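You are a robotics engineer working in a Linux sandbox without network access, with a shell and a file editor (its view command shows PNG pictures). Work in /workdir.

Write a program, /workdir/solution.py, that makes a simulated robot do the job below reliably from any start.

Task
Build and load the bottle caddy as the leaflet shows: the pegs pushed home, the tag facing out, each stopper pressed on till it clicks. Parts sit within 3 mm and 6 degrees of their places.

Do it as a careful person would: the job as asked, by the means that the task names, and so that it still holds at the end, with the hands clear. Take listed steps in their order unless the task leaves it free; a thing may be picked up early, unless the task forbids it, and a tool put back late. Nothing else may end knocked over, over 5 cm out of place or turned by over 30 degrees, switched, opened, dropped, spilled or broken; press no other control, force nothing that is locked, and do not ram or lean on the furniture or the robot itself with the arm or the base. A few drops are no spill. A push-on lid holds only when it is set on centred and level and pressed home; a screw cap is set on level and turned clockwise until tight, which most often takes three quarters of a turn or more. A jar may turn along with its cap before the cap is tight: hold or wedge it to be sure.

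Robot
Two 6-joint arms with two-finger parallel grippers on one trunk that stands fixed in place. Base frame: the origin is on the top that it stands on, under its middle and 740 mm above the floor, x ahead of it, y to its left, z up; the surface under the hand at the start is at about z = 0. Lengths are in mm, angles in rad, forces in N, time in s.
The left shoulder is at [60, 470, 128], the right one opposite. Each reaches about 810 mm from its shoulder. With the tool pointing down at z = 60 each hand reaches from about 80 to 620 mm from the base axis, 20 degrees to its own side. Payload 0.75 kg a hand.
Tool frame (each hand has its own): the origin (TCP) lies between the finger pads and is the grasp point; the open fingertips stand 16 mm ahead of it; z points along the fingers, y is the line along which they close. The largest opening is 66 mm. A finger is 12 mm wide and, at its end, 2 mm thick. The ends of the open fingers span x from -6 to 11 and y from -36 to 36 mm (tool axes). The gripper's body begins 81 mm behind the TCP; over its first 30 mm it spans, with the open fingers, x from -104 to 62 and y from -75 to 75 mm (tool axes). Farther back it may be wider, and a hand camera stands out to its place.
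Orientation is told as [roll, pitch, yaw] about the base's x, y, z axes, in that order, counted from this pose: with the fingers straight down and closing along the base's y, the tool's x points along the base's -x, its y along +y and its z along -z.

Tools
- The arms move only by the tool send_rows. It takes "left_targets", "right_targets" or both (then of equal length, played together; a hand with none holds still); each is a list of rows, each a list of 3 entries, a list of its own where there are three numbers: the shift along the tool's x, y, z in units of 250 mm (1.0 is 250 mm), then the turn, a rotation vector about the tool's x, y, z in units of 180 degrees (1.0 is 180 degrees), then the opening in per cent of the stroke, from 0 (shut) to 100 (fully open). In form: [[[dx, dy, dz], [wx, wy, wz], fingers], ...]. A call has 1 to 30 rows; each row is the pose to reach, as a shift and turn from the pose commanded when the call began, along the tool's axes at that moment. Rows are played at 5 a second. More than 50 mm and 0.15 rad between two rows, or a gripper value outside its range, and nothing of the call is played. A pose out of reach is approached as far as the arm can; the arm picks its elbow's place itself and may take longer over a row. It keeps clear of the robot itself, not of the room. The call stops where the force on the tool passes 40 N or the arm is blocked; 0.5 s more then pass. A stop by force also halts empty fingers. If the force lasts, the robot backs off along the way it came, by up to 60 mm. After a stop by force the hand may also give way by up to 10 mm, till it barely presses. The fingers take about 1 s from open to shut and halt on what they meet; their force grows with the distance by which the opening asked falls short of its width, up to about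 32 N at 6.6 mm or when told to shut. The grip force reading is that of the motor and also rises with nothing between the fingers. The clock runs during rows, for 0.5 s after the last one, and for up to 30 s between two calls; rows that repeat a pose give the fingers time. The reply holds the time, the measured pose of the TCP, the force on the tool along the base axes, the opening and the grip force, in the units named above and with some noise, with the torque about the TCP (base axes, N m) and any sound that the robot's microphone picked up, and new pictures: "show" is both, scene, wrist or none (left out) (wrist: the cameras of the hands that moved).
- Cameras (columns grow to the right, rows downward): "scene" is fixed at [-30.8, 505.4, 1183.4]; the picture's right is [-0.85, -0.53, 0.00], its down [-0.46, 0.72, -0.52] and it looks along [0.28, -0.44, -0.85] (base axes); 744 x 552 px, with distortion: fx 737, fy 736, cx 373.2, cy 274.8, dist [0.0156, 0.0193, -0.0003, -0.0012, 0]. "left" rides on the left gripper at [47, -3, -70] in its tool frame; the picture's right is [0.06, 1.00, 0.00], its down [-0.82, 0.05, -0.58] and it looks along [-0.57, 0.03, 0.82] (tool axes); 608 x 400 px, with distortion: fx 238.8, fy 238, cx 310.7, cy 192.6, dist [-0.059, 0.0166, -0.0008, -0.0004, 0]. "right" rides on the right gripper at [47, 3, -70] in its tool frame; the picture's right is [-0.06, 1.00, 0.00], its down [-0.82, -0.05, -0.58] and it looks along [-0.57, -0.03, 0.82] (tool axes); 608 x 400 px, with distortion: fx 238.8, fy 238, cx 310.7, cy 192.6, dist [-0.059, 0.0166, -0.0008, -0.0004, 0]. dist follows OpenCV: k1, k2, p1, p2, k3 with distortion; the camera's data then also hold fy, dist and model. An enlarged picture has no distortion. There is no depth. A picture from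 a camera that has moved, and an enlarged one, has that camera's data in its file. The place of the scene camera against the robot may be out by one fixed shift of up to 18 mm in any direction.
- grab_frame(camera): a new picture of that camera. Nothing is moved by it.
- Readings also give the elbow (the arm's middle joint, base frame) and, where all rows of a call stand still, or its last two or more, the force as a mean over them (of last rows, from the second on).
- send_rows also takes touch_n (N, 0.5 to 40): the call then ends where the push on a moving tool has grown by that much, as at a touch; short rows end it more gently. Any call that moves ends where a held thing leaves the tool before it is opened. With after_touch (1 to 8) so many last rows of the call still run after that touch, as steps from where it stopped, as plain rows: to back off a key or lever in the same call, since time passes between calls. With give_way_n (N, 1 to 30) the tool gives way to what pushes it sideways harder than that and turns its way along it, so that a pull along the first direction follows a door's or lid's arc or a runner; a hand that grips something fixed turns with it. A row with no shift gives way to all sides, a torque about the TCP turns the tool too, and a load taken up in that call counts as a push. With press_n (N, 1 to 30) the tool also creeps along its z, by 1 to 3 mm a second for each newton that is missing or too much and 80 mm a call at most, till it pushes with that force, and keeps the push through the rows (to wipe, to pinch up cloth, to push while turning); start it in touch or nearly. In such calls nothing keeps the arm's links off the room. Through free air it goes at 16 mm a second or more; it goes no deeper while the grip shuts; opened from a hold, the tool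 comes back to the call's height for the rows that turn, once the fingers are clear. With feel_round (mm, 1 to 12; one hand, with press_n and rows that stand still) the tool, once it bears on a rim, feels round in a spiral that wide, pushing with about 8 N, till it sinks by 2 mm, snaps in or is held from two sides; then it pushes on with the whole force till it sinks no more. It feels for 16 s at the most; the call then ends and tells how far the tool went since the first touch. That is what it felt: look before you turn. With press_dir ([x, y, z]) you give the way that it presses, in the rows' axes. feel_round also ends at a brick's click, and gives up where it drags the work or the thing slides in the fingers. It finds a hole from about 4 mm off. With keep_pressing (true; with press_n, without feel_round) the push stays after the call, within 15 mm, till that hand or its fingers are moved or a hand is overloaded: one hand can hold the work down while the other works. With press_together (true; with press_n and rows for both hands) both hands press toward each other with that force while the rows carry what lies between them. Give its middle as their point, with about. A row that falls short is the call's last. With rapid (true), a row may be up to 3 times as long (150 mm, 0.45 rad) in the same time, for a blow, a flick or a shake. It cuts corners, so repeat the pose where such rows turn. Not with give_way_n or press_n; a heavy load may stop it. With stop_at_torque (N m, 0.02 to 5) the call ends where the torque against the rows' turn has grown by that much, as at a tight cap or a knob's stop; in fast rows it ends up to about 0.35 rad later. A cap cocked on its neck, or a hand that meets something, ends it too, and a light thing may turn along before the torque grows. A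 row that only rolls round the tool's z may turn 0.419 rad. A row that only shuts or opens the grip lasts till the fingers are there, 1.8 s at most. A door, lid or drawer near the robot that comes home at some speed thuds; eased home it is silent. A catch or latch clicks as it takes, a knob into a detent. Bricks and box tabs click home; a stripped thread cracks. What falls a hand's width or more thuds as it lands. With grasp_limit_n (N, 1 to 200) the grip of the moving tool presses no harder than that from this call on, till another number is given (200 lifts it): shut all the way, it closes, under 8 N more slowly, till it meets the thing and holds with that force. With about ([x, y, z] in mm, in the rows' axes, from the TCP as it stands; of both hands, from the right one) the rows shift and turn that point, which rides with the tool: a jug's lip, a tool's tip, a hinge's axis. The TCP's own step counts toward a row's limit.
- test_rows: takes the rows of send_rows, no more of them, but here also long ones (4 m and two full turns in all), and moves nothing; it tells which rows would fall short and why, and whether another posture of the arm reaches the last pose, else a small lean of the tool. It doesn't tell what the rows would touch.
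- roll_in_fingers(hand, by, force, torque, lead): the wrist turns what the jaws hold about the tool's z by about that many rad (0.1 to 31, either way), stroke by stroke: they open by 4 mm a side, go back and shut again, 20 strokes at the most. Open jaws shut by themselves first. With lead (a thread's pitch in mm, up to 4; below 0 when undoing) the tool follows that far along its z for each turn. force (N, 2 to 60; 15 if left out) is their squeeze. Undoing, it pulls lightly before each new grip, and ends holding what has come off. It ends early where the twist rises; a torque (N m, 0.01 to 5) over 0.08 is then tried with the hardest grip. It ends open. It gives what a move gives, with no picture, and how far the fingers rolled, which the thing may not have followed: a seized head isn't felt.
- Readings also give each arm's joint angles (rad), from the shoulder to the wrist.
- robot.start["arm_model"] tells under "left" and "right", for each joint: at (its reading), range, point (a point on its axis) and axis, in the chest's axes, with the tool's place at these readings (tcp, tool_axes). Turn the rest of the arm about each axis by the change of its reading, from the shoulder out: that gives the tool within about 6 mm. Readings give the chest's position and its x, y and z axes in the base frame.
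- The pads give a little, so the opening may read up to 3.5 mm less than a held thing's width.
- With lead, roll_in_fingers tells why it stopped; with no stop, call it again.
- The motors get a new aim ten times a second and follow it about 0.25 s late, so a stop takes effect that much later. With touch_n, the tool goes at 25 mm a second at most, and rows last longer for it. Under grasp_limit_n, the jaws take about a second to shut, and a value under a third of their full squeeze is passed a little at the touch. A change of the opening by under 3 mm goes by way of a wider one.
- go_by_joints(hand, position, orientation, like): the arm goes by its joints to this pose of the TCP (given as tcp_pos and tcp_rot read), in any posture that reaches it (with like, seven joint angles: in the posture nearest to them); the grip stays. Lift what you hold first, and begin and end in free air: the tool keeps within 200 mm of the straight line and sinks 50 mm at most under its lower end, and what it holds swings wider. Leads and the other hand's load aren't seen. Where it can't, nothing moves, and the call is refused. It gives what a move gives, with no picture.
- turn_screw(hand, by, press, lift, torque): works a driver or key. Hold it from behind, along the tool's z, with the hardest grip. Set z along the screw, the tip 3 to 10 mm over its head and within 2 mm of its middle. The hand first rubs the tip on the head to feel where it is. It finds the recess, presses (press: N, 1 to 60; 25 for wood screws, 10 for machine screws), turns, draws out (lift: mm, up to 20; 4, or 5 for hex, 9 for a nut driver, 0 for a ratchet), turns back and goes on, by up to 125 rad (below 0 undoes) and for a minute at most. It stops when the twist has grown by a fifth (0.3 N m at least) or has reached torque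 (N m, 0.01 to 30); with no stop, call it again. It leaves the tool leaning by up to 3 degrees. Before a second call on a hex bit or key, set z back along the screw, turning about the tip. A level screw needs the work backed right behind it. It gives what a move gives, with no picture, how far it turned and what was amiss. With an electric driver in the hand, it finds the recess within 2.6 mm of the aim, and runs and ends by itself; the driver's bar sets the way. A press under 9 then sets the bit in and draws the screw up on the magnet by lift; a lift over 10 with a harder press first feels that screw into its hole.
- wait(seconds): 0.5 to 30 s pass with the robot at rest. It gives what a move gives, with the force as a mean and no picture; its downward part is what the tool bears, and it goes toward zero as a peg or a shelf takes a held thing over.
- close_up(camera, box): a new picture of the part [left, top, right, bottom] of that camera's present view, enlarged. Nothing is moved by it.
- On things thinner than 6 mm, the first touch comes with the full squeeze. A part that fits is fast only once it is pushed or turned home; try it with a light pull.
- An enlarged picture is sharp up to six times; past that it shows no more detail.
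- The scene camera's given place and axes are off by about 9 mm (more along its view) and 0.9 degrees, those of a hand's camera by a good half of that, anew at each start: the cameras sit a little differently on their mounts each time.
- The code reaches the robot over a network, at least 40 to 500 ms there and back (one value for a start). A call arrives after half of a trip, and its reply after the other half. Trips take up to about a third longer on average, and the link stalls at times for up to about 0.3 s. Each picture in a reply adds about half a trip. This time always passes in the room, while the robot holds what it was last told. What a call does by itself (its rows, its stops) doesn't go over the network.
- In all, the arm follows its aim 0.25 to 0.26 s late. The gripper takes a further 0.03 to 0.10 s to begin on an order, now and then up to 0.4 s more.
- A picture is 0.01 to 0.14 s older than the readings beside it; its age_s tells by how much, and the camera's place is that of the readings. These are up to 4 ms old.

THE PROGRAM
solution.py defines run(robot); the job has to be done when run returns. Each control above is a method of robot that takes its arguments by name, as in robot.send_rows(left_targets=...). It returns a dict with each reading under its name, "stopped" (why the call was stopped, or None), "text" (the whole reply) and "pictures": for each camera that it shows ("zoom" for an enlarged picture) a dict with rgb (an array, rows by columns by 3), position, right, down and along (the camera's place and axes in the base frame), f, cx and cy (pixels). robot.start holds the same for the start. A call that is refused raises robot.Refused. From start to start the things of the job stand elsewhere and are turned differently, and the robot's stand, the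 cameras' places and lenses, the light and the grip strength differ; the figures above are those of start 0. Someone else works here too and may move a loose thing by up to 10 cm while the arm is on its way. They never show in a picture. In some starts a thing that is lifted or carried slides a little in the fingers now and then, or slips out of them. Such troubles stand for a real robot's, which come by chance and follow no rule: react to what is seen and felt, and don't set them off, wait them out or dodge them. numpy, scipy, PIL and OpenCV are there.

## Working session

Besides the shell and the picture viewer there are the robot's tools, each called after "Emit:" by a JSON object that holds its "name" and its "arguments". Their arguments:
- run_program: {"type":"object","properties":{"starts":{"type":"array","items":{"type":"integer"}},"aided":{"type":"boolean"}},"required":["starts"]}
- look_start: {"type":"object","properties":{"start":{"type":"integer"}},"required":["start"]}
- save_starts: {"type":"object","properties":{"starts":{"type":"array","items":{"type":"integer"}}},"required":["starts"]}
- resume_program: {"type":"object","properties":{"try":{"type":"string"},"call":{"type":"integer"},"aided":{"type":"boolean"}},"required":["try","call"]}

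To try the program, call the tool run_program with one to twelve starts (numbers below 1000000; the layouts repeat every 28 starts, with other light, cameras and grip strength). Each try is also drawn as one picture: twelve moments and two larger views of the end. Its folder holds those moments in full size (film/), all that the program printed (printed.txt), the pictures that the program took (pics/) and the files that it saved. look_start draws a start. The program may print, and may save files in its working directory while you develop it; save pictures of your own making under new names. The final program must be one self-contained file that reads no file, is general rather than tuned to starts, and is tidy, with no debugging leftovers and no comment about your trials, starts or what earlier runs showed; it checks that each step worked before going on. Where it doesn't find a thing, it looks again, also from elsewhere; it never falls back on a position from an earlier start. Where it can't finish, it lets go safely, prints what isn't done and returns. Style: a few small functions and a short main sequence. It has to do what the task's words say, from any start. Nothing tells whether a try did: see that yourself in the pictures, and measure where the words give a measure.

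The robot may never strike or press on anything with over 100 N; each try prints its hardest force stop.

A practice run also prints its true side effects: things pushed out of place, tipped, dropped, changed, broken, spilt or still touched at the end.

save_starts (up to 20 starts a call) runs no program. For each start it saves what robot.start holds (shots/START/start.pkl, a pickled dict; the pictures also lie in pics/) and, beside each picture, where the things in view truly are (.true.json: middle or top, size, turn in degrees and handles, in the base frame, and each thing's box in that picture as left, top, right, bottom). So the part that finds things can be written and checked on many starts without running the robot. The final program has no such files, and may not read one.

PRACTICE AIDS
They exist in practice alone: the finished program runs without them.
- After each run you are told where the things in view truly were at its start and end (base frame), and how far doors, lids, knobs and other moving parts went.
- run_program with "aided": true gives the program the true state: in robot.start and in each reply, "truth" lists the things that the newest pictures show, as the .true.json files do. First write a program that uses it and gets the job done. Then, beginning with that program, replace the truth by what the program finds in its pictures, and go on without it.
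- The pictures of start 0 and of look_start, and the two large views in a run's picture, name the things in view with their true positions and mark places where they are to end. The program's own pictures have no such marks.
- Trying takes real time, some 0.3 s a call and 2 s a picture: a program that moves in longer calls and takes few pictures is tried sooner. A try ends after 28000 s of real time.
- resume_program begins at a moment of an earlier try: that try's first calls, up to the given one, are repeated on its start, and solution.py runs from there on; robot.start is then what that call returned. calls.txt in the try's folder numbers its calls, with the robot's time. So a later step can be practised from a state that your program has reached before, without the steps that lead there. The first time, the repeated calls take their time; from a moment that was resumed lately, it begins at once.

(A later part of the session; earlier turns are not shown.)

```bash
cd /workdir && cat src/f_arm.py
```

```text
# ---------------------------------------------------------------- an arm and its camera

FINGER_OUTLINE = np.array([(17.9, 23.9, -33.7), (8.1, 1.5, 16), (8.1, -0.1, 15.9), (-2, -0.1, 16), (-20.1, 4.95, -34)])
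FINGER_HULLS = [[(8.5, -0.5, 16.5), (8.5, 2, 16.5), (-2.5, -0.5, 16.5), (-27, 5, -50), (-27, 30, -50),
                 (22, 4, -45), (21, 30, -45)],
                [(x, y, z) for x, z in ((24, -40), (30, -44), (33, -52), (30, -68), (-27, -50), (-20, -70))
                 for y in (4, 31)]]
SLACK = np.array([3.5, 12, 4, 2.5, 2.5, 2.5]) / 1000
STIFFNESS = np.array([70, 280, 320, 90, 140, 30]) * 1000
STRIDE = np.array([34, 34, 26, 16, 16, 9])
PAD = shift(3, 0, 11)
DROOP = np.array([0, -15, -11, 0, 0, 0]) / 1000


def finger_points(points, width, side):
    return np.add(points, (0, width / 2, 0)) * (1, side, 1)


class Linkage(Frame):
    """The tool as seen from the shoulder; its errors are those of the joints' readings."""

    def __init__(self, parent):
        super().__init__(np.eye(4), parent)
        self.joints, self.offsets = np.zeros(6), np.zeros(6)

    def effects(self):
        return adjoint(self.parent.pose) @ joint_effects(self.joints + self.offsets, np.zeros(3))

    def correct(self, error):
        self.offsets = self.offsets + error
        self.local = chain(self.joints + self.offsets)[6]

    def spread(self, doubt, axes=None):
        return np.diag(doubt) * DEG


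class Arm(Frame):
    """One arm; its pose is that of the tool."""

    def __init__(self, robot, side, world):
        self.robot, self.side, self.world, self.partner = robot, side, world, None
        self.shoulder = shift(60, 470 if side == "left" else -470, 128)
        self.base = world.loosen(Frame(self.shoulder), (1, 1, 1.5, 0.25, 0.25, 0))
        super().__init__(np.eye(4), world.loosen(Linkage(self.base), (1, 0.5, 0.4, 2.2, 1.8, 2.2)))
        self.note(robot.start)
        self.aim, self.sense, self.sag = self.joints, np.zeros(6), np.zeros(6)
        self.opening, self.touching, self.anchored, self.failed_takes = STROKE, False, False, []
        self.lens = View(robot.start["pictures"][side])
        self.mount = inverse(self.read) @ self.lens.told
        self.camera = world.loosen(Frame(self.mount, self), (5, 4, 7, 0.5, 0.5, 0.5), self.pose @ self.mount)

    @property
    def joints(self):
        return self.parent.joints

    @property
    def load(self):
        return next((thing for thing in self.world.things if thing.parent is self), None)

    @property
    def halted(self):
        return bool(self.reply["stopped"]) or "out of reach" in self.reply["text"]

    def note(self, reply):
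        read = shift(*reply[self.side + "_tcp_pos"])
        read[:3, :3] = Rotation.from_euler("xyz", reply[self.side + "_tcp_rot"]).as_matrix() @ DOWN[:3, :3]
        self.reply, self.width = reply, reply[self.side + "_gripper_width"]
        self.note_pose(read)

    def note_pose(self, read):
        """Take a new reading; what was learnt of the arm's error at the old posture fades."""
        joints = posture(inverse(self.shoulder) @ read)
        keep = np.exp(-norm(joints - self.joints))
        self.read, self.parent.joints = read, joints
        self.parent.correct(0)
        self.local = from_twist(keep * to_twist(self.local))
        self.world.loosen(self, np.repeat([0.6, 0.22], 3) * np.sqrt(1 - keep ** 2), keep=keep)

    def call(self, control, **arguments):
        try:
            reply = control(**arguments)
        except self.robot.Refused as refusal:
            self.give_up_aim()
            raise Trouble(f"the robot refused a move: {refusal}") from refusal
        self.note(reply)
        self.partner.note(reply)
        self.world.heard += re.findall(r"\b(snap|pop)\b", reply["text"])
        return reply

    def view(self, picture):
        view = View(picture, self.camera).recalled()
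        for hull, side in itertools.product(FINGER_HULLS, (1, -1)):
            corners = view.project(apply(self.pose, finger_points(hull, self.width, side)))
            cv2.fillConvexPoly(view.free, cv2.convexHull(np.clip(corners, -3e4, 3e4).astype(np.int32)), 0)
        self.partner.mask(view)
        return view

    def mask(self, view):
        """Mark what this arm hides in another camera's view."""
        centres, radii = self.balls(self.joints)
        centres = centres - view.pose[:3, 3]
        rows, columns = view.free.shape
        rays = unit(view.rays(np.dstack(np.meshgrid(np.arange(2, columns, 4), np.arange(2, rows, 4)))))
        hidden = (rays @ centres.T > np.sqrt(abs((centres ** 2).sum(1) - (1.1 * radii + 3) ** 2))).any(2)
        view.free *= cv2.resize(1 - hidden.astype(np.uint8), (columns, rows), interpolation=cv2.INTER_NEAREST)

    def zoom(self, points, margin):
        """An enlarged view of the points with so many mm around them."""
        local = apply(inverse(self.camera.pose), points)
        flat = local[:, :2] / np.maximum(local[:, 2:], 20)
        pixels = self.lens.centre + self.lens.f * flat / (1 + 0.045 * (flat ** 2).sum(1, keepdims=True))
        size = np.array(self.lens.free.shape[::-1])
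        low, high = np.clip([pixels.min(0), pixels.max(0)], 0, size)
        half = size / 2 * np.clip(((high - low + 2 * margin * self.lens.f / local[:, 2].mean()) / size).max(), 0.17, 1)
        middle = np.clip((low + high) / 2, half, size - half)
        box = np.round(np.r_[middle - half, middle + half]).astype(int).tolist()
        return self.view(self.robot.close_up(camera=self.side, box=box)["pictures"]["zoom"])

    def finger_edges(self, view, fingers, others):
        line = np.concatenate([np.linspace(a, b, int(norm(b - a)) + 2, endpoint=False)
                               for a, b in zip(FINGER_OUTLINE, FINGER_OUTLINE[1:])])
        parts = []
        for side in (1, -1):
            points = apply(fingers.pose, finger_points(line, self.width, side))
            pixels = view.project(points)
            parts.append((points[:-1], pixels[:-1], unit(np.diff(pixels, axis=0)) @ [[0, side], [-side, 0]]))
        points, pixels, normals = (np.concatenate(column) for column in zip(*parts))
        keep = view.shows(pixels)
        return points[keep], pixels[keep], normals[keep], np.tile([0.4, 0, 0], (keep.sum(), 1))

    def find_fingers(self, pictures):
        """Learn how the camera sits on the hand from the dark outline that all these pictures share."""
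        grey = np.percentile([picture["rgb"].max(2) for picture in pictures], 60, axis=0)
        view = self.view({**pictures[-1], "rgb": np.dstack([grey] * 3)})
        fingers = Thing("fingers", None, np.eye(4), self)
        view.free[3:-3, 3:-3] = 1
        match = self.world.match(view, fingers, edges=self.finger_edges)
        if match.share > 0.6:
            self.world.learn(view, fingers, match)

    def postures(self, tools):
        return posture(inverse(self.base.pose) @ tools @ inverse(self.local)) - self.parent.offsets

    def balls(self, joints, opening=None, load=None):
        """Centres and radii of the balls that cover the arm and its load, a (shape, grip) pair."""
        frames = [self.base.pose @ frame for frame in chain(joints + self.parent.offsets)]
        links = [(frames[6], hand_balls(self.width if opening is None else opening)),
                 (frames[2], np.array([(0, 0, z, 38.0) for z in range(0, 280, 45)])),
                 (frames[1], np.array([(-z / 6, 0, z, 42.0) for z in range(170, 290, 55)]))]
        if load is not None:
            links.append((frames[6] @ load[1], shape_balls(load[0])))
        centres = [ball[:, :3] @ np.swapaxes(frame[..., :3, :3], -1, -2) + frame[..., None, :3, 3]
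                   for frame, ball in links]
        return np.concatenate(centres, -2), np.concatenate([ball[:, 3] for _, ball in links])

    def room(self, joints, opening=None, load=None, ignore=(), partner=True):
        """For each posture, the least gap between the arm and the things."""
        centres, radii = self.balls(joints, opening, load)
        gap = np.min([gaps(thing, centres) for thing in self.world.things
                      if thing.parent is not self and thing not in ignore], axis=0)
        if partner:
            theirs, sizes = self.partner.balls(self.partner.joints)
            gap = np.minimum(gap, (norm(centres[..., None, :] - theirs[12:], axis=-1) - sizes[12:]).min(-1) - 12)
        return np.minimum((gap - radii).min(-1), foot_gap(joints) + 12)

    def upright(self, path):
        """The path with the wrist bent so that the load doesn't tilt on the way, and how far it still swings out."""
        tools, load = chain(path)[6], self.load
        ups = (tools[:, :3, :3] @ unit(np.linspace(tools[0, 2, :3], tools[-1, 2, :3], len(path)))[..., None])[..., 0]
        wrists = tools @ shift(z=-HAND)
        tilts = unit(np.cross(ups, UP)) * np.arccos(np.clip(ups[:, 2:], -1, 1))
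        wrists[:, :3, :3] = Rotation.from_rotvec(tilts).as_matrix() @ wrists[:, :3, :3]
        level = np.clip(posture(wrists @ shift(z=HAND)), np.minimum(LOWEST, path), np.maximum(HIGHEST, path))
        lever = norm(apply(load.local, load.shape.bounds.mean(0)) - PAD[:3, 3])
        if lever < 40 or abs(np.diff(level, axis=0)).max() > 0.3:
            level = path
        return level, lever * norm((chain(level)[6] - wrists)[:, 2, :3], axis=1).max()

    def route(self, goal):
        """A path of postures to the goal that keeps clear of everything."""
        load = self.load and (self.load.shape, self.load.local)
        opening = max(self.width, self.opening)
        start_room, goal_room = self.room(np.array([self.joints, goal]), opening, load)

        def rated(vias):
            stops, swing = [self.joints, *vias, goal], 0
            path = np.concatenate([np.linspace(a, b, int(norm((b - a) * STRIDE)) + 2)
                                   for a, b in zip(stops, stops[1:])])
            if load:
                path, swing = self.upright(path)
                stops = path[::-2][::-1]
            wanted = np.minimum(start_room + 3 * norm((path - path[0]) * STRIDE, axis=1),
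                                goal_room + 3 * norm((path - goal) * STRIDE, axis=1))
            lack = np.maximum(np.minimum(35, wanted - 3) - self.room(path, opening, load), 0)
            cramp = max(0, min(0, *joint_room(path[[0, -1]])) - joint_room(path).min())
            return lack.max() + lack.mean() + max(0, swing - 12) / 3 + 100 * cramp, vias, [*stops[1:-1], goal]

        best = rated([])
        for attempt in range(300):
            if best[0] < 1 + attempt / 50:
                break
            if attempt < 30 or attempt % 4 == 0 or not len(best[1]):
                vias = [self.raised(end, min(attempt / 20, 1.5)) for end in (self.joints, goal)]
                vias = vias if attempt % 3 else [np.mean(vias, axis=0)]
            else:
                change = CHANCE.normal(size=np.shape(best[1])) * CHANCE.uniform(0, 2.5, (len(best[1]), 1)) / STRIDE
                vias = np.clip(best[1] + change, LOWEST, HIGHEST)
            best = cheapest([best, rated(vias)])
        if best[0] > 22:
            raise Trouble(f"the {self.side} arm finds no free way")
        return best[2]

    @staticmethod
    def raised(joints, boldness):
        tool = chain(joints)[6]
        lifted = shift(z=max(0, CHANCE.uniform(70, 250 + 60 * boldness) - tool[2, 3])) @ tool
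        for inward in np.arange(0, 0.7, 0.05):
            via = posture(shift(*-inward * tool[:2, 3]) @ lifted)
            if joint_room(via) > 0 and abs(via[5] - joints[5]) < 2:
                break
        return np.clip(via + boldness * CHANCE.normal(size=6) * 0.2, LOWEST, HIGHEST)

    def anchor(self):
        """Make the robot's commanded pose equal to the aim that is kept here, as it is not after a halt."""
        tool = shift(z=9) @ self.read
        with suppress(Trouble):
            self.call(self.robot.go_by_joints, hand=self.side, position=tool[:3, 3].tolist(),
                      orientation=Rotation.from_matrix((tool @ DOWN)[:3, :3]).as_euler("xyz").tolist(),
                      like=list(self.reply[self.side + "_joint angles"]))
            self.aim, self.sense, self.anchored = posture(inverse(self.shoulder) @ tool), np.zeros(6), not self.halted

    def give_up_aim(self):
        self.aim, self.sense, self.anchored = self.joints, np.zeros(6), False

    def row(self, origin, aim):
        """Take on a new aim; the row that leads there in a call that began at the origin."""
        self.sense, self.aim = np.clip(self.sense + (aim - self.aim) / SLACK, -1, 1), aim
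        twist = to_twist(inverse(chain(origin)[6]) @ chain(aim)[6])
        return [(twist[:3] / 250).tolist(), (twist[3:] / np.pi).tolist(), 100 * self.opening / STROKE]

    def play(self, stops, pace=1.0, rest=0, **options):
        """Send the aim through the postures; returns the reply."""
        path, before = [], self.joints
        for a, b in zip([self.aim] + list(stops), stops):
            poses = chain(np.linspace(a, b, 21))[6]
            steps = np.array([to_twist(inverse(p) @ q) for p, q in zip(poses, poses[1:])])
            size = 20 * max(norm(steps[:, :3], axis=1).max() / 48, norm(steps[:, 3:], axis=1).max() / 0.145)
            path += list(np.linspace(a, b, int(size / pace) + 2)[1:])
        path += path[-1:] * rest
        while path:
            origin, rows = self.aim, []
            while path and len(rows) < 30 and (not rows or norm(rows[-1][1]) < 0.9):
                rows.append(self.row(origin, path.pop(0)))
            reply = self.call(self.robot.send_rows, **{self.side + "_targets": rows}, **options)
            if self.halted:
                self.give_up_aim()
                return reply
        if not self.touching:
            trust = min(1, 0.4 + 10 * norm(self.joints - before))
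            self.sag = self.sag + trust * (self.aim - self.joints - SLACK * self.sense - self.sag)
        return reply

    def travel(self, tool, pace=1.0):
        """Go to a tool pose by a free way, and come to rest."""
        goal = self.postures(tool)
        if joint_room(goal) < -0.15:
            raise Trouble(f"the {self.side} arm can't reach there")
        if not self.anchored:
            self.anchor()
        reply = self.play([stop + DROOP for stop in self.route(goal)], pace, rest=1)
        if abs(self.joints - goal).max() > 0.15:
            raise Trouble(f"the {self.side} arm was held up on its way: {reply['stopped']}")

    def glide(self, tool, speed=80, **options):
        """Go to a tool pose in a straight line, at so many mm a second."""
        twist = to_twist(inverse(self.pose) @ tool)
        count = int(5 * max(norm(twist[:3]), 200 * norm(twist[3:])) / speed) + 1
        self.follow([self.pose @ from_twist(twist * (k + 1) / count) for k in range(count)], **options)

    def follow(self, tools, **options):
        """Go through tool poses, five a second, making up for the joints' sag and slack."""
        line = self.postures(np.array([self.pose] + tools))
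        if joint_room(line[1:]).min() < min(-0.12, joint_room(line[0])) or abs(np.diff(line, axis=0)).max() > 1:
            raise Trouble(f"the {self.side} arm can't reach there")
        sense, stops = self.sense, []
        for before, joints in zip(line, line[1:]):
            sense = np.clip(sense + (joints - before) / 0.003, -1, 1)
            stops.append(joints + self.sag + SLACK * sense)
        if "out of reach" in self.play(stops, **options)["text"]:
            raise Trouble(f"the {self.side} arm falls short")

    @contextmanager
    def in_touch(self):
        """Keep the allowance for sag as it is, so that what the hand meets isn't taken for sag."""
        self.touching = True
        try:
            yield
        finally:
            self.touching = False

    def onward(self, tool, way, step, blocked=0.0):
        """The aim a step on along way and nearer to the line through a tool pose; a blocked step adds 3 N instead."""
        miss = (0.5 - 0.3 * blocked) * self.miss(tool, PAD[:3, 3])
        miss[:3] += way * (step * (1 - blocked) - miss[:3] @ way)
        effects = joint_effects(self.joints, apply(self.parent.local, PAD[:3, 3]))
        return self.aim + np.linalg.solve(effects, miss) + 3 * blocked * way @ effects[:3] / STIFFNESS

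    def miss(self, tool, point):
        """The shift of a point, given in the tool's axes, and the turn that are left to reach a tool pose."""
        return np.r_[apply(tool, point) - apply(self.pose, point), to_twist(tool @ inverse(self.pose))[3:]]

    def settle(self, tool, allowed, axes=None, point=(0, 0, 0), tries=6):
        """Nudge the arm till the point is within so many mm and degrees along the axes; the shoulder is spared."""
        axes = (tool if axes is None else axes)[:3, :3]
        scale = np.kron(np.eye(2), axes.T) / (allowed * np.repeat([1, DEG], 3))[:, None]
        for attempt in range(tries + 1):
            miss = scale @ self.miss(tool, point)
            if abs(miss).max() < 1 or attempt == tries:
                return abs(miss).max()
            effects = scale @ joint_effects(self.joints + self.parent.offsets, apply(self.parent.local, point))
            step = np.linalg.solve(effects.T @ effects + np.diag([15, 120, 20, 40, 40, 15]) ** 2, effects.T @ miss)
            sense = np.clip(self.sense + step / 0.002, -1, 1)
            self.play([self.aim + 0.8 * step + SLACK * (sense - self.sense)])

    def open(self, width, **options):
        self.opening = float(np.clip(width, 0, STROKE))
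        return self.play([self.aim], **options)
```

```bash
cd /workdir && cat src/l_plan.py && cat src/e_world.py
```

```text
# ---------------------------------------------------------------- the leaflet's steps, and who does them how

class Kind:
    """How one kind of part is gripped, lifted, fitted and pressed home, and how it may be put down on the way."""

    def __init__(self, width, grips, lift, turns, fit, press_spot, rests=(), release=np.eye(4)):
        self.width, (self.costs, self.grips), self.lift, self.fit = width, grips, lift, fit
        self.turns = np.array([turn(z=2 * np.pi * k / turns) for k in range(turns)])
        self.press_spot, self.rests, self.release = press_spot, rests, release

    def taking(self, arm, thing, pose, costs):
        """Adds for each grip how awkward it is to take the thing at this pose."""
        costs, picks = costs.copy(), pose @ self.grips
        for tools in (picks, picks @ shift(z=-HOVER), shift(z=self.lift) @ picks):
            left = np.isfinite(costs)
            costs[left] += strain(arm, tools[left], self.width + 18, [thing], least=0)
        return costs

    def placing(self, arm, thing, seat, way, costs, grips=None):
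        """Adds for each turn and grip how awkward it is to bring the thing to a seat, from so far away."""
        costs, grips = np.tile(costs, (len(self.turns), 1)), self.grips if grips is None else grips
        places = seat @ self.turns[:, None] @ self.release @ grips
        if thing and thing.shape in BOTTLES.values():
            costs += 0.07 * (arm.postures(places) - arm.postures(thing.pose @ grips))[..., 5] ** 2
        for tools in (shift(*way) @ places, places, places @ shift(z=-40)):
            left = np.isfinite(costs)
            costs[left] += strain(arm, tools[left], self.width + 8, [thing], least=0)
        return costs


def peg_grips():
    """Grips square to the peg's head, and costlier ones across its corners that will do to move it on the table."""
    costs, grips = grips_at([(-1.5, 1)], (30, 15, 0, -15, -30, -38, -46), (-45, -25, 0, 25, 45), inverse(LYING))
    return costs + 10 * abs(grips[:, 2, 1]), grips


KINDS = {
    DIVIDER: Kind(5.9, grips_at([(x, 57) for x in (-58, -50, 50, 58)], (-45, -35, -25, 25, 35, 45)),
                  34, 2, slot_in, (14, 0, 66)),
    HANDLE: Kind(12, grips_at([(0, 156)], range(-45, 46, 15)), 34, 2, slot_in, (0, 0, 168)),
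    PEG: Kind(17.3, peg_grips(), 30, 1, insert_peg, (0, 0, -9), [shift(z=9) @ LYING]),
    TAG: Kind(3.9, grips_at([(0, 57)], range(-60, 61, 15)), 34, 1, slide_tag, (0, 0, 62),
              release=shift(z=3) @ turn(x=2 * DEG)),
    **dict.fromkeys(BOTTLES.values(), Kind(28, grips_at([(0, 161)], (0, 15, 30, 45), ROUND),
                                           25, 12, lower_bottle, (0, 0, 178), [np.eye(4)])),
    **dict.fromkeys(STOPPERS.values(), Kind(27, grips_at([(0, 19)], (0, 15, 30, 45, 135), ROUND),
                                            25, 12, press_stopper, (0, 0, 28), [np.eye(4), shift(z=14) @ LYING]))}


class Step:
    """One part's seat in the caddy, where it starts from on its way in, and from which sides it is best seen."""

    def __init__(self, name, shape, seat, way, sides):
        self.shape, self.kind, self.seat, self.way = shape, KINDS[shape], seat, np.array(way, float)
        self.name, self.sides, self.part, self.askew, self.heard = name, sides, None, False, []
        self.costs = np.where(abs(self.kind.grips[:, 2, 1]) < 0.1, self.kind.costs, np.inf)

    def choices(self, world):
        return [self.part] if self.part else loose(world, self.shape)

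    def turned(self, caddy):
        """The seat in the one of its turns that is nearest to the part's."""
        spin = (inverse(caddy.pose) @ self.part.pose)[:3, :3]
        return max(self.seat @ self.kind.turns, key=lambda seat: np.trace(seat[:3, :3].T @ spin))

    def placing(self, arm, thing, caddy, costs, grips=None):
        costs = self.kind.placing(arm, thing, caddy.pose @ self.seat, caddy.pose[:3, :3] @ self.way, costs, grips)
        if self.shape is PEG and np.isfinite(costs).any():
            costs += best_brace(arm.partner, caddy, -np.sign(self.way[0]))[0] ** 2 / 8
        return costs


COMPARTMENTS = [(-33.5, 36.5, GREEN, WHITE), (33.5, 36.5, BROWN, YELLOW),
                (-33.5, -36.5, BROWN, YELLOW), (33.5, -36.5, GREEN, WHITE)]
BUILDING = [Step("divider", DIVIDER, on_table(0, 0, np.pi / 2, 8), (0, 0, 85),
                 [(x, y, 1.5) for x in (1, -1) for y in (1, -1)]),
            Step("handle", HANDLE, shift(z=8), (0, 0, 108), [(0, 1, 0.8), (0, -1, 0.8)]),
            *(Step("peg", PEG, turn(z=np.arccos(-x)) @ shift(-87, 0, 68) @ LYING, (58 * x, 0, 0),
                   [(0.8 * x, 0, 1)]) for x in (-1, 1)),
            Step("tag", TAG, shift(0, -79.6, 22), (0, -15, 61), [(0.6, -1, 0.8), (-0.6, -1, 0.8)])]
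PEGS = BUILDING[2:4]
LOADING = [Step("bottle", BOTTLES[glass], shift(x, y, 8), (0, 0.8 * y, 108), [(0, y, 30), (x, y, 40)])
           for x, y, glass, _ in COMPARTMENTS]
CLOSING = [Step("stopper", STOPPERS[cap], shift(x, y, 176.5), (0, 0, 60), past_neighbours(x, y))
           for x, y, _, cap in COMPARTMENTS]
AWKWARD = 4.5


def loose(world, *shapes):
    return [thing for thing in world.all(*shapes) if thing.parent in (None, *world.all(STAND))]


def farthest_first(steps, arm, caddy):
    return sorted(steps, key=lambda step: -norm((caddy.pose @ step.seat - arm.shoulder)[:3, 3]))


def best_take(arms, step, caddy):
    """The cost, arm, part and grip that do the step best in one go."""
    options = []
    for arm, thing in itertools.product(arms, step.choices(arms[0].world)):
        costs = step.placing(arm, thing, caddy, step.kind.taking(arm, thing, thing.pose, step.costs)).min(0)
        options.append((costs.min(), arm, thing, step.kind.grips[costs.argmin()]))
    return cheapest(options)


def step_effort(arms, step, caddy):
    """About how awkward the step is as things stand, if its part may be put down on the way."""
    kind = step.kind
    if not kind.rests:
        return best_take(arms, step, caddy)[0]
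    placing = min(step.placing(arm, None, caddy, step.costs).min() for arm in arms)
    return 1 + placing + min(kind.taking(arm, thing, thing.pose, kind.costs).min() if np.isfinite(placing) else 0
                             for arm in arms for thing in step.choices(arm.world)) / 3


def free_spots(world, thing, count):
    """Places on the table with room around them."""
    spots = np.c_[CHANCE.uniform((60, -420), (520, 420), (1500, 2)), np.full(1500, 10)]
    room = np.min([gaps(other, spots) for other in world.things if other not in (world.room, thing)], axis=0)
    spots = spots[room > 38 + thing.shape.bounds[1, 0]]
    return spots[np.argsort(norm(spots - thing.middle, axis=1) * CHANCE.uniform(size=len(spots)))[:count]]


def best_move(arms, thing, rating):
    """The cost, arm, thing, grip and resting pose that move a thing to where it is rated best."""
    kind, options = KINDS[thing.shape], []
    takes = {arm: kind.taking(arm, thing, thing.pose, kind.costs / 2) for arm in arms}
    spots = free_spots(arms[0].world, thing, 150 if len(kind.turns) == 1 else 40)
    for spot, rest in itertools.product(spots, kind.rests) if np.isfinite(list(takes.values())).any() else ():
        pose = on_table(*spot[:2], CHANCE.uniform(-np.pi, np.pi)) @ rest
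        then = rating(pose)
        for arm in arms:
            if then + takes[arm].min() / 3 < cheapest(options)[0]:
                costs = kind.placing(arm, thing, pose, 35 * UP, takes[arm])
                spin, grip = np.unravel_index(costs.argmin(), costs.shape)
                options.append((then + costs.min() / 3, arm, thing, kind.grips[grip], pose @ kind.turns[spin]))
    return cheapest(options)


def best_relay(arms, step, caddy):
    """The move that best makes a part ready for the step."""
    onward = {arm: step.placing(arm, None, caddy, step.costs).min(0) for arm in arms}

    def rating(thing, pose):
        return min(step.kind.taking(arm, thing, pose, onward[arm]).min() for arm in arms)

    return cheapest(best_move(arms, thing, partial(rating, thing)) for thing in step.choices(arms[0].world))


def best_clearing(arms, caddy, effort):
    """The move of a bottle that best lessens an effort."""
    def rating(bottle, pose):
        home, bottle.local = bottle.local, pose
        kind = KINDS[bottle.shape]
        cost = effort() + min(kind.taking(arm, bottle, pose, kind.costs).min() for arm in arms)
        bottle.local = home
        return cost + np.exp(1 - gaps(caddy, pose[None, :3, 3])[0] / 80)

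    return cheapest(best_move(arms, bottle, partial(rating, bottle))
                    for bottle in loose(arms[0].world, *BOTTLES.values())
                    if rating(bottle, on_table(350, -700)) < AWKWARD)


def put_down(arm, pose):
    """Set the held thing on the table."""
    thing = arm.load
    arm.travel(shift(z=35) @ pose @ inverse(thing.local), 0.6)
    view_from_aside(arm.partner, thing.corners)
    check_load(arm, arm.partner.zoom(thing.corners, 25))
    arm.glide(shift(z=8) @ pose @ inverse(thing.local), 35)
    with arm.in_touch():
        arm.glide(shift(z=-1) @ pose @ inverse(thing.local), 12)
    let_go(arm)
    arm.world.place(thing, pose, (3, 3, 0.3, 0.3, 0.3, 4))
    arm.glide(arm.pose @ shift(z=-HOVER), 50)


def set_aside(arm):
    """Put the held thing down on a free place."""
    thing, kind = arm.load, KINDS[arm.load.shape]
    poses = [on_table(*spot[:2], CHANCE.uniform(-np.pi, np.pi)) @ rest
             for spot in free_spots(arm.world, thing, 80) for rest in kind.rests or [np.eye(4)]]
    grips = inverse(thing.local)[None]
    costs = np.array([kind.placing(arm, thing, shift(z=8) @ pose, 27 * UP, np.zeros(1), grips)[:, 0] for pose in poses])
    best, spin = np.unravel_index(costs.argmin(), costs.shape)
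    put_down(arm, poses[best] @ kind.turns[spin])


WALL_GRIPS = [(width, grips_at([(x, top - 12) for x in spots], range(-45, 46, 15), frame=turn(z=yaw) @ shift(y=out)))
              for width, top, out, spots, yaws in ((13.9, 86, 71, (-62, -45, -22, 22, 45, 62), (-np.pi / 2, np.pi / 2)),
                                                   (9.9, 60, 72, (-40, -18, 18, 40), (0, np.pi))) for yaw in yaws]


def caddy_path(start, move):
    return np.array([shift(*move[:2] * share) @ start @ turn(z=move[2] * share) for share in np.linspace(0, 1, 9)])


def best_drag(arms, caddy, path):
    """The cost, arm, grip and wall thickness with which the caddy is best drawn along a path."""
    options = []
    for arm, (width, (costs, grips)) in itertools.product(arms, WALL_GRIPS):
        costs = costs.copy()
        for caddy.local, back in ((path[-1], 0), (path[-1], HOVER), (path[4], 0), (path[0], HOVER), (path[0], 0)):
            left = np.isfinite(costs)
            costs[left] += strain(arm, caddy.pose @ grips[left] @ shift(z=-back), width + 18, least=0)
        rolls = arm.postures(path[:, None] @ grips)[..., 5]
        costs[abs(np.diff(rolls, axis=0)).max(0) > 1] = np.inf
        options.append((costs.min(), arm, grips[costs.argmin()], width))
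    return cheapest(options)


def best_shift(arms, caddy, effort):
    """The cost, arm, grip, wall thickness and move of the caddy that best lessen an effort."""
    world, start, options = arms[0].world, caddy.local, []
    outline = np.concatenate([apply(inverse(start) @ thing.pose, thing.shape.points[::3])
                              for thing in world.family(caddy)])
    others = [thing for thing in world.things if thing not in (world.room, *world.family(caddy))]
    for size in np.linspace(0.6, 3, 160):
        move = size * unit(CHANCE.normal(size=3)) * (40, 40, 26 * DEG)
        path = caddy_path(start, move)
        room = np.min([gaps(thing, np.array([apply(pose, outline) for pose in path])).min(1) for thing in others], 0)
        if size > cheapest(options)[0] - 2.5:
            break
        if room.min() > min(12, room[0] - 1):
            caddy.local = path[-1]
            cost = size + effort()
            if cost < cheapest(options)[0]:
                toil, *how = best_drag(arms, caddy, path)
                options.append((cost + toil / 4, *how, move))
    caddy.local = start
    return cheapest(options)


def shift_caddy(caddy, arm, grip, width, move):
    """Draw the caddy over the table by one of its walls."""
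    take(arm, caddy, grip, width, 0)
    path, held = caddy_path(levelled(caddy.pose), move), caddy.local
    arm.world.place(caddy, path[0], ADRIFT)
    with arm.in_touch():
        arm.follow(list(path[1:] @ inverse(held)), pace=0.2)
        arm.world.place(caddy, levelled(arm.pose @ held), (10, 10, 0.2, 0.1, 0.1, 7))
        arm.open(width + 18)
    arm.glide(arm.pose @ shift(z=-HOVER), 50)
    look_at(arm, caddy)


# ---------------------------------------------------------------- what is believed to be where

ADRIFT = (100, 100, 0.2, 0.1, 0.1, 40)
RATTLED = (1.5, 0.7, 0.3, 2, 0.5, 0.7)
NUDGED = (4, 4, 0, 0, 0, 3)
SHOVED = (15, 15, 0, 0, 0, 10)


class World:
    """A Kalman filter over the poses of the things and the errors of arms and cameras."""

    def __init__(self):
        self.frames, self.cover, self.heard = [], np.zeros((0, 0)), []
        self.room, self.overhead = Thing("room", ROOM, shift(640)), None
        self.things = [self.room, Thing("post", POST, np.eye(4)), Thing("pole", POLE, shift(z=60) @ turn(y=-18 * DEG)),
                       Thing("foot", FOOT, shift(60, 470)), Thing("foot", FOOT, shift(60, -470))]

    def all(self, *shapes):
        return [thing for thing in self.things if thing.shape in shapes]

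    def family(self, thing):
        return [thing] + [other for other in self.things if other.parent is thing]

    def slots(self, frame):
        if frame not in self.frames:
            self.frames.append(frame)
            self.cover = np.pad(self.cover, (0, 6))
        return slice(6 * self.frames.index(frame), 6 * self.frames.index(frame) + 6)

    def loosen(self, frame, doubt, axes=None, keep=1.0):
        """Keep a share of the frame's error and add a new doubt to it."""
        slots, spread = self.slots(frame), frame.spread(doubt, axes)
        self.cover[slots] *= keep
        self.cover[:, slots] *= keep
        self.cover[slots, slots] += spread @ spread.T
        return frame

    def place(self, thing, local, doubt, parent=None, axes=None):
        """Begin afresh with a thing's pose."""
        thing.local, thing.parent = local, parent
        if thing not in self.things:
            self.things.append(thing)
        return self.loosen(thing, doubt, axes, keep=0)

    def sway(self, frame):
        """How the frame moves with each of the errors."""
        sway = np.zeros((6, len(self.cover))) if frame.parent is None else self.sway(frame.parent)
        if frame in self.frames:
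            sway[:, self.slots(frame)] += frame.effects()
        return sway

    def seen_sway(self, view, thing):
        return adjoint(inverse(thing.pose)) @ (self.sway(thing) - self.sway(view.camera))

    def match(self, view, thing, doubt=0, axes=None, **options):
        sway, extra = self.seen_sway(view, thing), thing.spread(doubt, axes)
        scale = np.repeat([1, 50], 3)
        sizes, ways = np.linalg.eigh((2 * sway @ self.cover @ sway.T + extra @ extra.T) * np.outer(scale, scale))
        return Match(view, thing, self.things, ways * np.sqrt(sizes + 1e-3) / scale[:, None], **options)

    def learn(self, view, thing, match):
        """Correct all poses by what a match shows."""
        sway = self.seen_sway(view, thing)
        gain = self.cover @ sway.T @ np.linalg.inv(np.eye(6) + match.weight @ sway @ self.cover @ sway.T)
        errors = gain @ (match.weight @ to_twist(inverse(thing.pose) @ match.found.pose) + match.pull)
        self.cover -= gain @ match.weight @ sway @ self.cover
        self.cover = (self.cover + self.cover.T) / 2
        for frame, error in zip(self.frames, errors.reshape(-1, 6)):
            frame.correct(error)
        view.pose = view.camera.pose

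    def observe(self, view, thing, *doubts, axes=None):
        """Learn from a view of a thing that may have moved by one of the doubts; tells whether it was seen."""
        needed, best = 0.6, None
        for doubt in doubts or [0]:
            match = self.match(view, thing, doubt, axes)
            merit = (match.count >= 14) * match.share - 0.08 * max(0, match.surprise - 3)
            if merit > needed:
                needed, best = merit + 0.18, (doubt, match)
            needed = max(needed, merit + 0.1)
            if needed > 0.98:
                break
        if best:
            self.learn(view, self.loosen(thing, best[0], axes), best[1])
        return best is not None
```

```bash
cd /workdir && cat dev/m_common.py dev/m_all.py build.sh brief.sh; cat src/g_look.py
```

```text
MERIT=[0]
def _climb(s,*a,real=Sketch.climb):
    r=real(s,*a); MERIT[0]=r[1]; return r
Sketch.climb=_climb
def errors(w,TT):
    out=[]
    for t in w.things[5:]:
        C=[o for o in TT if o.shape is t.shape]
        if not C: continue
        o=min(C,key=lambda o:norm(o.middle-t.middle)); a=np.arccos(np.clip(o.pose[:3,2]@t.pose[:3,2],-1,1))/DEG if len(t.shape.profile) else norm(tw(inverse(o.pose)@t.pose)[3:])
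        out.append((t.name,norm(o.middle-t.middle),a))
    return out
def spy_on(robot):
    obs=World.observe; play=Arm.play; settle=Arm.settle; match=World.match; N=[0,None,False]; M=[]; K=set(robot.start)|{'truth'}
    def rel(w,t):
        if t.shape in BOTTLES.values() and isinstance(t.parent,Thing): return 'at %s'%(t.local[:2,3]-np.sign(t.local[:2,3])*(33.5,36.5)).round(1)
        if not(isinstance(t.parent,Arm) and hasattr(w,'seat')) or t.shape is CADDY or not w.all(CADDY): return ''
        D=inverse(w.all(CADDY)[0].pose@w.seat)@t.pose
        return 'rel %s'%tw(max(D@KINDS[t.shape].turns,key=np.trace)).round(1)
    def matched(w,v,t,*a,**k):
        m=match(w,v,t,*a,**k); M.append((m,tw(inverse(t.pose)@m.found.pose))); return m
    def observe(w,v,t,*a,**k):
        M.clear(); ok=obs(w,v,t,*a,**k); m,d=max(M,key=lambda x:x[0].share)
        if getattr(v,'quiet',0): return ok
        if N[1] is not v: N[0]+=1; N[1]=v; v.seen=[]
        v.seen.append(t); snap('%03d'%N[0],v,v.seen,w)
        say(f'o{N[0]} c{robot.n} {t.name[-7:]}',*[f'{x.share:.2f}' for x,_ in M],f'/{m.count} s{getattr(m,"surprise",0):.1f}',d.round(1),'' if ok else 'NOT SEEN',rel(w,t)); return ok
    def played(a,*x,**k):
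        r=play(a,*x,**k)
        if set(r)-K: say('KEYS',{q:r[q] for q in set(r)-K}); K.update(r)
        extra=[l for l in r['text'].split('\n') if not l.startswith(('left_','right_','chest','time_s','left joints','right joints','picture','stops so'))]
        if extra or a.touching and not N[2]: say(f'c{robot.n} F',np.round(r[a.side+'_wrist_force']),rel(a.world,a.load) if a.load else '',*['EXTRA '+e[:150] for e in extra]); pickle.dump((robot.n,a.side,a.aim,a.joints,a.sag,r.get(a.side+'_mean force')),open('touch.pkl','ab'))
        return r
    def settled(a,*x,**k):
        n=robot.n; N[2]=True; e=settle(a,*x,**k); N[2]=False; say(f'settle {e:.1f} in {robot.n-n}'); return e
    World.observe=observe; World.match=matched; Arm.play=played; Arm.settle=settled
    def told(name,show):
        f=globals()[name]
        def g(*a,**k): say(name.upper(),*show(*a)); return f(*a,**k)
        globals()[name]=g
    mt=move_together
    def moved(aims,rows):
        mt(aims,rows)
        for a in aims: say(f'c{robot.n} P',np.round(a.reply.get(a.side+'_mean force',[0,0,0])),rel(a.world,a.load) if a.load else apply(inverse(a.world.all(CADDY)[0].pose)@a.pose,(3,0,16)).round(1),a.world.heard or '','EXTRA '+str(a.reply['stopped'] or re.findall('.*out of reach.*',a.reply['text'])) if a.halted else '')
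    globals()['move_together']=moved
    ms=measure
    def measured(a,st,c,**k):
        D=ms(a,st,c,**k); say('RESULT',st.part.name,tw(D).round(1),a[0].world.heard,*['TRUE %s tilt %s yaw %s z %s'%(t['name'][-6:],t['tilt'],t['yaw'],t['foot_top_z']) for t in robot.last.get('truth',[]) if st.name in t['name'] and norm(st.part.middle-t['centre'])<25]); return D
    globals()['measure']=measured
    told('braced',lambda a,c,s:(a.side,s)); told('let_go',lambda a,*r:(a.load.name,'tool y in caddy',(inverse(a.world.all(CADDY)[0].pose)@a.pose)[:2,1].round(1),(inverse(a.world.all(CADDY)[0].pose@a.world.seat)@a.load.pose)[:3,3].round(1)))
    told('press_down',lambda *a:()); told('set_aside',lambda *a:()); told('look_for',lambda a,t:(t.name,t.middle.round(),'c%d'%robot.n))
    told('put_down',lambda a,p:(a.side,a.load.name,p[:3,3].round(),p[2,2]))
    told('take',lambda a,t,*r:(a.side,t.name,t.middle.round(),'c%d'%robot.n))
    told('shift_caddy',lambda c,a,g,wd,m:(a.side,g[:3,3].round(),(m/[1,1,DEG]).round()))
_run,_do,_stock,_survey,_ov,_print=run,do_step,take_stock,survey,overhead_view,print
def print(*a,**k):
    if not k: say('TROUBLE',*a)
    _print(*a,**k)
def run(robot):
    global do_step,take_stock,survey,overhead_view
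    robot=Counted(robot); P=[]; N=[0]
    def resume():
        arms,parts=load('/workdir/runs/%s/step%d.ck'%RESUME,robot); w=arms[0].world; c,=w.all(CADDY); N[0]=RESUME[1]; spy_on(robot)
        for s,p in zip(BUILDING+LOADING+CLOSING,parts): s.part=p
        try:
            for st in [s for s in BUILDING+farthest_first(LOADING,arms[1],c)+farthest_first(CLOSING,arms[1],c) if not s.part][:globals().get('STEPS',99)]: do_step(arms,st,c)
        except (Trouble,Lost) as e: print('Stopped',e)
        retire(arms)
    def survey(a): P.append(_survey(a)); return P[-1]
    def overhead_view(arms):
        v=_ov(arms)
        if P: pickle.dump(({**robot.start,'parked':1,'pictures':{**robot.start['pictures'],**robot.last['pictures']}},*P,[]),open('survey.pkl','wb')); P.clear()
        return v
    def take_stock(arms):
        real=find
        def f(w,v,fam): ok=real(w,v,fam); say('found' if ok else 'LOOK not found',fam[0].name,fam[0].middle.round(),'%.2f'%MERIT[0],len(v)); return ok
        globals()['find']=f; _stock(arms); pickle.dump([(t.name,t.pose,t.middle) for t in arms[0].world.things],open('stock.pkl','wb')); spy_on(robot)
        if globals().get('ONLY_STOCK'): raise Lost('only stock')
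    def do_step(arms,st,c):
        say('==',N[0],st.name,robot.n,'cpu %.0f'%time.process_time()); arms[0].world.seat=st.seat; save(f'step{N[0]}',robot,(arms,[s.part for s in BUILDING+LOADING+CLOSING])); N[0]+=1
        _do(arms,st,c)
    resume() if robot.start['time_s']>5 else _run(robot); say('== end',robot.n,'cpu %.0f'%time.process_time())
    if 'truth' in robot.start:
        T={}
        for c in ('scene','left','right'): T.update({(t['name'],*t['centre']):t for t in robot.grab_frame(camera=c).get('truth',[])})
        say('FINAL',*['%s:%s'%(t['name'].split()[-1][:3],t['tilt']) for t in T.values()])
#!/bin/bash
# build.sh [dev main]: solution.py from src (and a practice main, if given)
cd /workdir; cat src/*.py > solution.py
if [ -n "$1" ]; then sed -n '/^#DEV/,$p' dev/base.py >> solution.py; cat "$@" >> solution.py; fi
python3 -m py_compile solution.py
#!/bin/bash
for d in "$@"; do echo "## $d"; grep -E "^(==|RESULT|TROUBLE|SHIFT|PUT|MOVED|PRESS|LOOK)|NOT SEEN|EXTRA" $d/log.txt | sed 's/rel \[.*\] *EXTRA/EXTRA/' | cut -c1-130 | awk '{k=$0; gsub(/[-0-9. ]/,"",k); if(k!=p)print; p=k}'; done


# ---------------------------------------------------------------- choosing where to look from and how to grip

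SIGHT_LINE = shift(47, 0, -70) @ turn(y=-10 * DEG)
HOVER = 70.0


def aiming(eye, spot, roll):
    """The tool pose that shows a spot in the part of the picture which the fingers leave free."""
    along = unit(np.subtract(spot, eye))
    lean = turn(*unit(np.cross(-UP, along)) * np.arccos(-along[2]))
    return shift(*eye) @ lean @ turn(z=roll) @ DOWN @ inverse(SIGHT_LINE)


def park(arm):
    home = arm.shoulder @ shift(230, 0, 200) @ DOWN
    if norm((home - arm.pose)[:3, 3]) > 50:
        arm.travel(home)


def strain(arm, tools, opening=None, ignore=(), partner=False, least=2.0):
    """How awkward each tool pose is; without end if it is out of reach or too near to something."""
    joints = arm.postures(tools)
    spare = joint_room(joints)
    cost = np.full(spare.shape, np.inf)
    if (spare > 0).any():
        room = arm.room(joints[spare > 0], opening, ignore=ignore, partner=partner) - least
        cost[spare > 0] = np.where(room > 0, np.exp(-abs(room) / 6) + np.exp(-spare[spare > 0] / 0.2), np.inf)
    tried = sum(np.exp(-norm((joints - failed) * STRIDE, axis=-1) / 8) for failed in arm.failed_takes)
    return cost + 0.8 * tried + 4 / (1 + np.exp(foot_gap(joints) / 5))


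def view_from_aside(arm, points, wanted=None, distance=300, steepness=0.25):
    """Bring the camera to where it sees the points freely, if possible along one of the wanted directions."""
    spot = np.mean(points, axis=0)
    ways = unit(CHANCE.normal(size=(1300, 3)))
    ways = ways[ways[:, 2] > steepness]
    stretch = 0.85 + CHANCE.exponential(0.35, len(ways))
    eyes = spot + ways * distance * stretch[:, None]
    rolls = np.arctan2(-ways[:, 1], -ways[:, 0]) + CHANCE.normal(size=len(ways)) * ways[:, 2] ** 4 * 2
    tools = np.array([aiming(eye, spot, roll) for eye, roll in zip(eyes, rolls)])
    cost = strain(arm, tools, partner=True, least=25) + 0.15 * norm(arm.postures(tools) - arm.joints, axis=1)
    cost += 4 * np.maximum(stretch - 1.25, 0)
    if wanted is not None:
        cost += 6 * (1 - (ways @ np.transpose(wanted)).max(1))
    centres, radii = arm.partner.balls(arm.partner.joints)
    best = np.argsort(cost)[:30]
    for k in best:
        rays = points - eyes[k]
        nearest = eyes[k] + np.clip((centres - eyes[k]) @ rays.T / (rays ** 2).sum(1), 0, 1)[..., None] * rays
        hidden = (norm(nearest - centres[:, None], axis=2) < radii[:, None] + 3).any(0)
        for thing in arm.world.things:
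            if gaps(thing, points).min() > 3:
                hidden |= thing.shape.cast(apply(inverse(thing.pose), eyes[k]), rays @ thing.pose[:3, :3])[0] < 1
        cost[k] += 8 * hidden.mean()
    if not np.isfinite(cost.min()):
        raise Trouble(f"the {arm.side} camera can't get a view")
    arm.travel(tools[best[np.argmin(cost[best])]])
    if arm.opening < STROKE and not arm.load:
        arm.open(STROKE)


def survey(arm):
    """Pictures of the arm's half of the table from high above."""
    side, pictures = np.sign(arm.shoulder[1, 3]), []
    for eye, spot, roll in (((300, 470, 410), (300, 500), -90), ((320, 330, 410), (320, 320), -90),
                            ((280, 230, 420), (280, 150), -90), ((280, 130, 410), (290, 0), -90),
                            ((170, 150, 410), (140, 150), 0), ((200, 260, 430), (320, 170), 0),
                            ((290, 130, 420), (500, 190), 10)):
        tool = aiming(np.multiply(eye, (1, side, 1)), (spot[0], side * spot[1], 0), side * roll * DEG)
        pictures.append(arm.play([arm.postures(tool)], rest=2, show="wrist")["pictures"][arm.side])
    park(arm)
    return pictures
```

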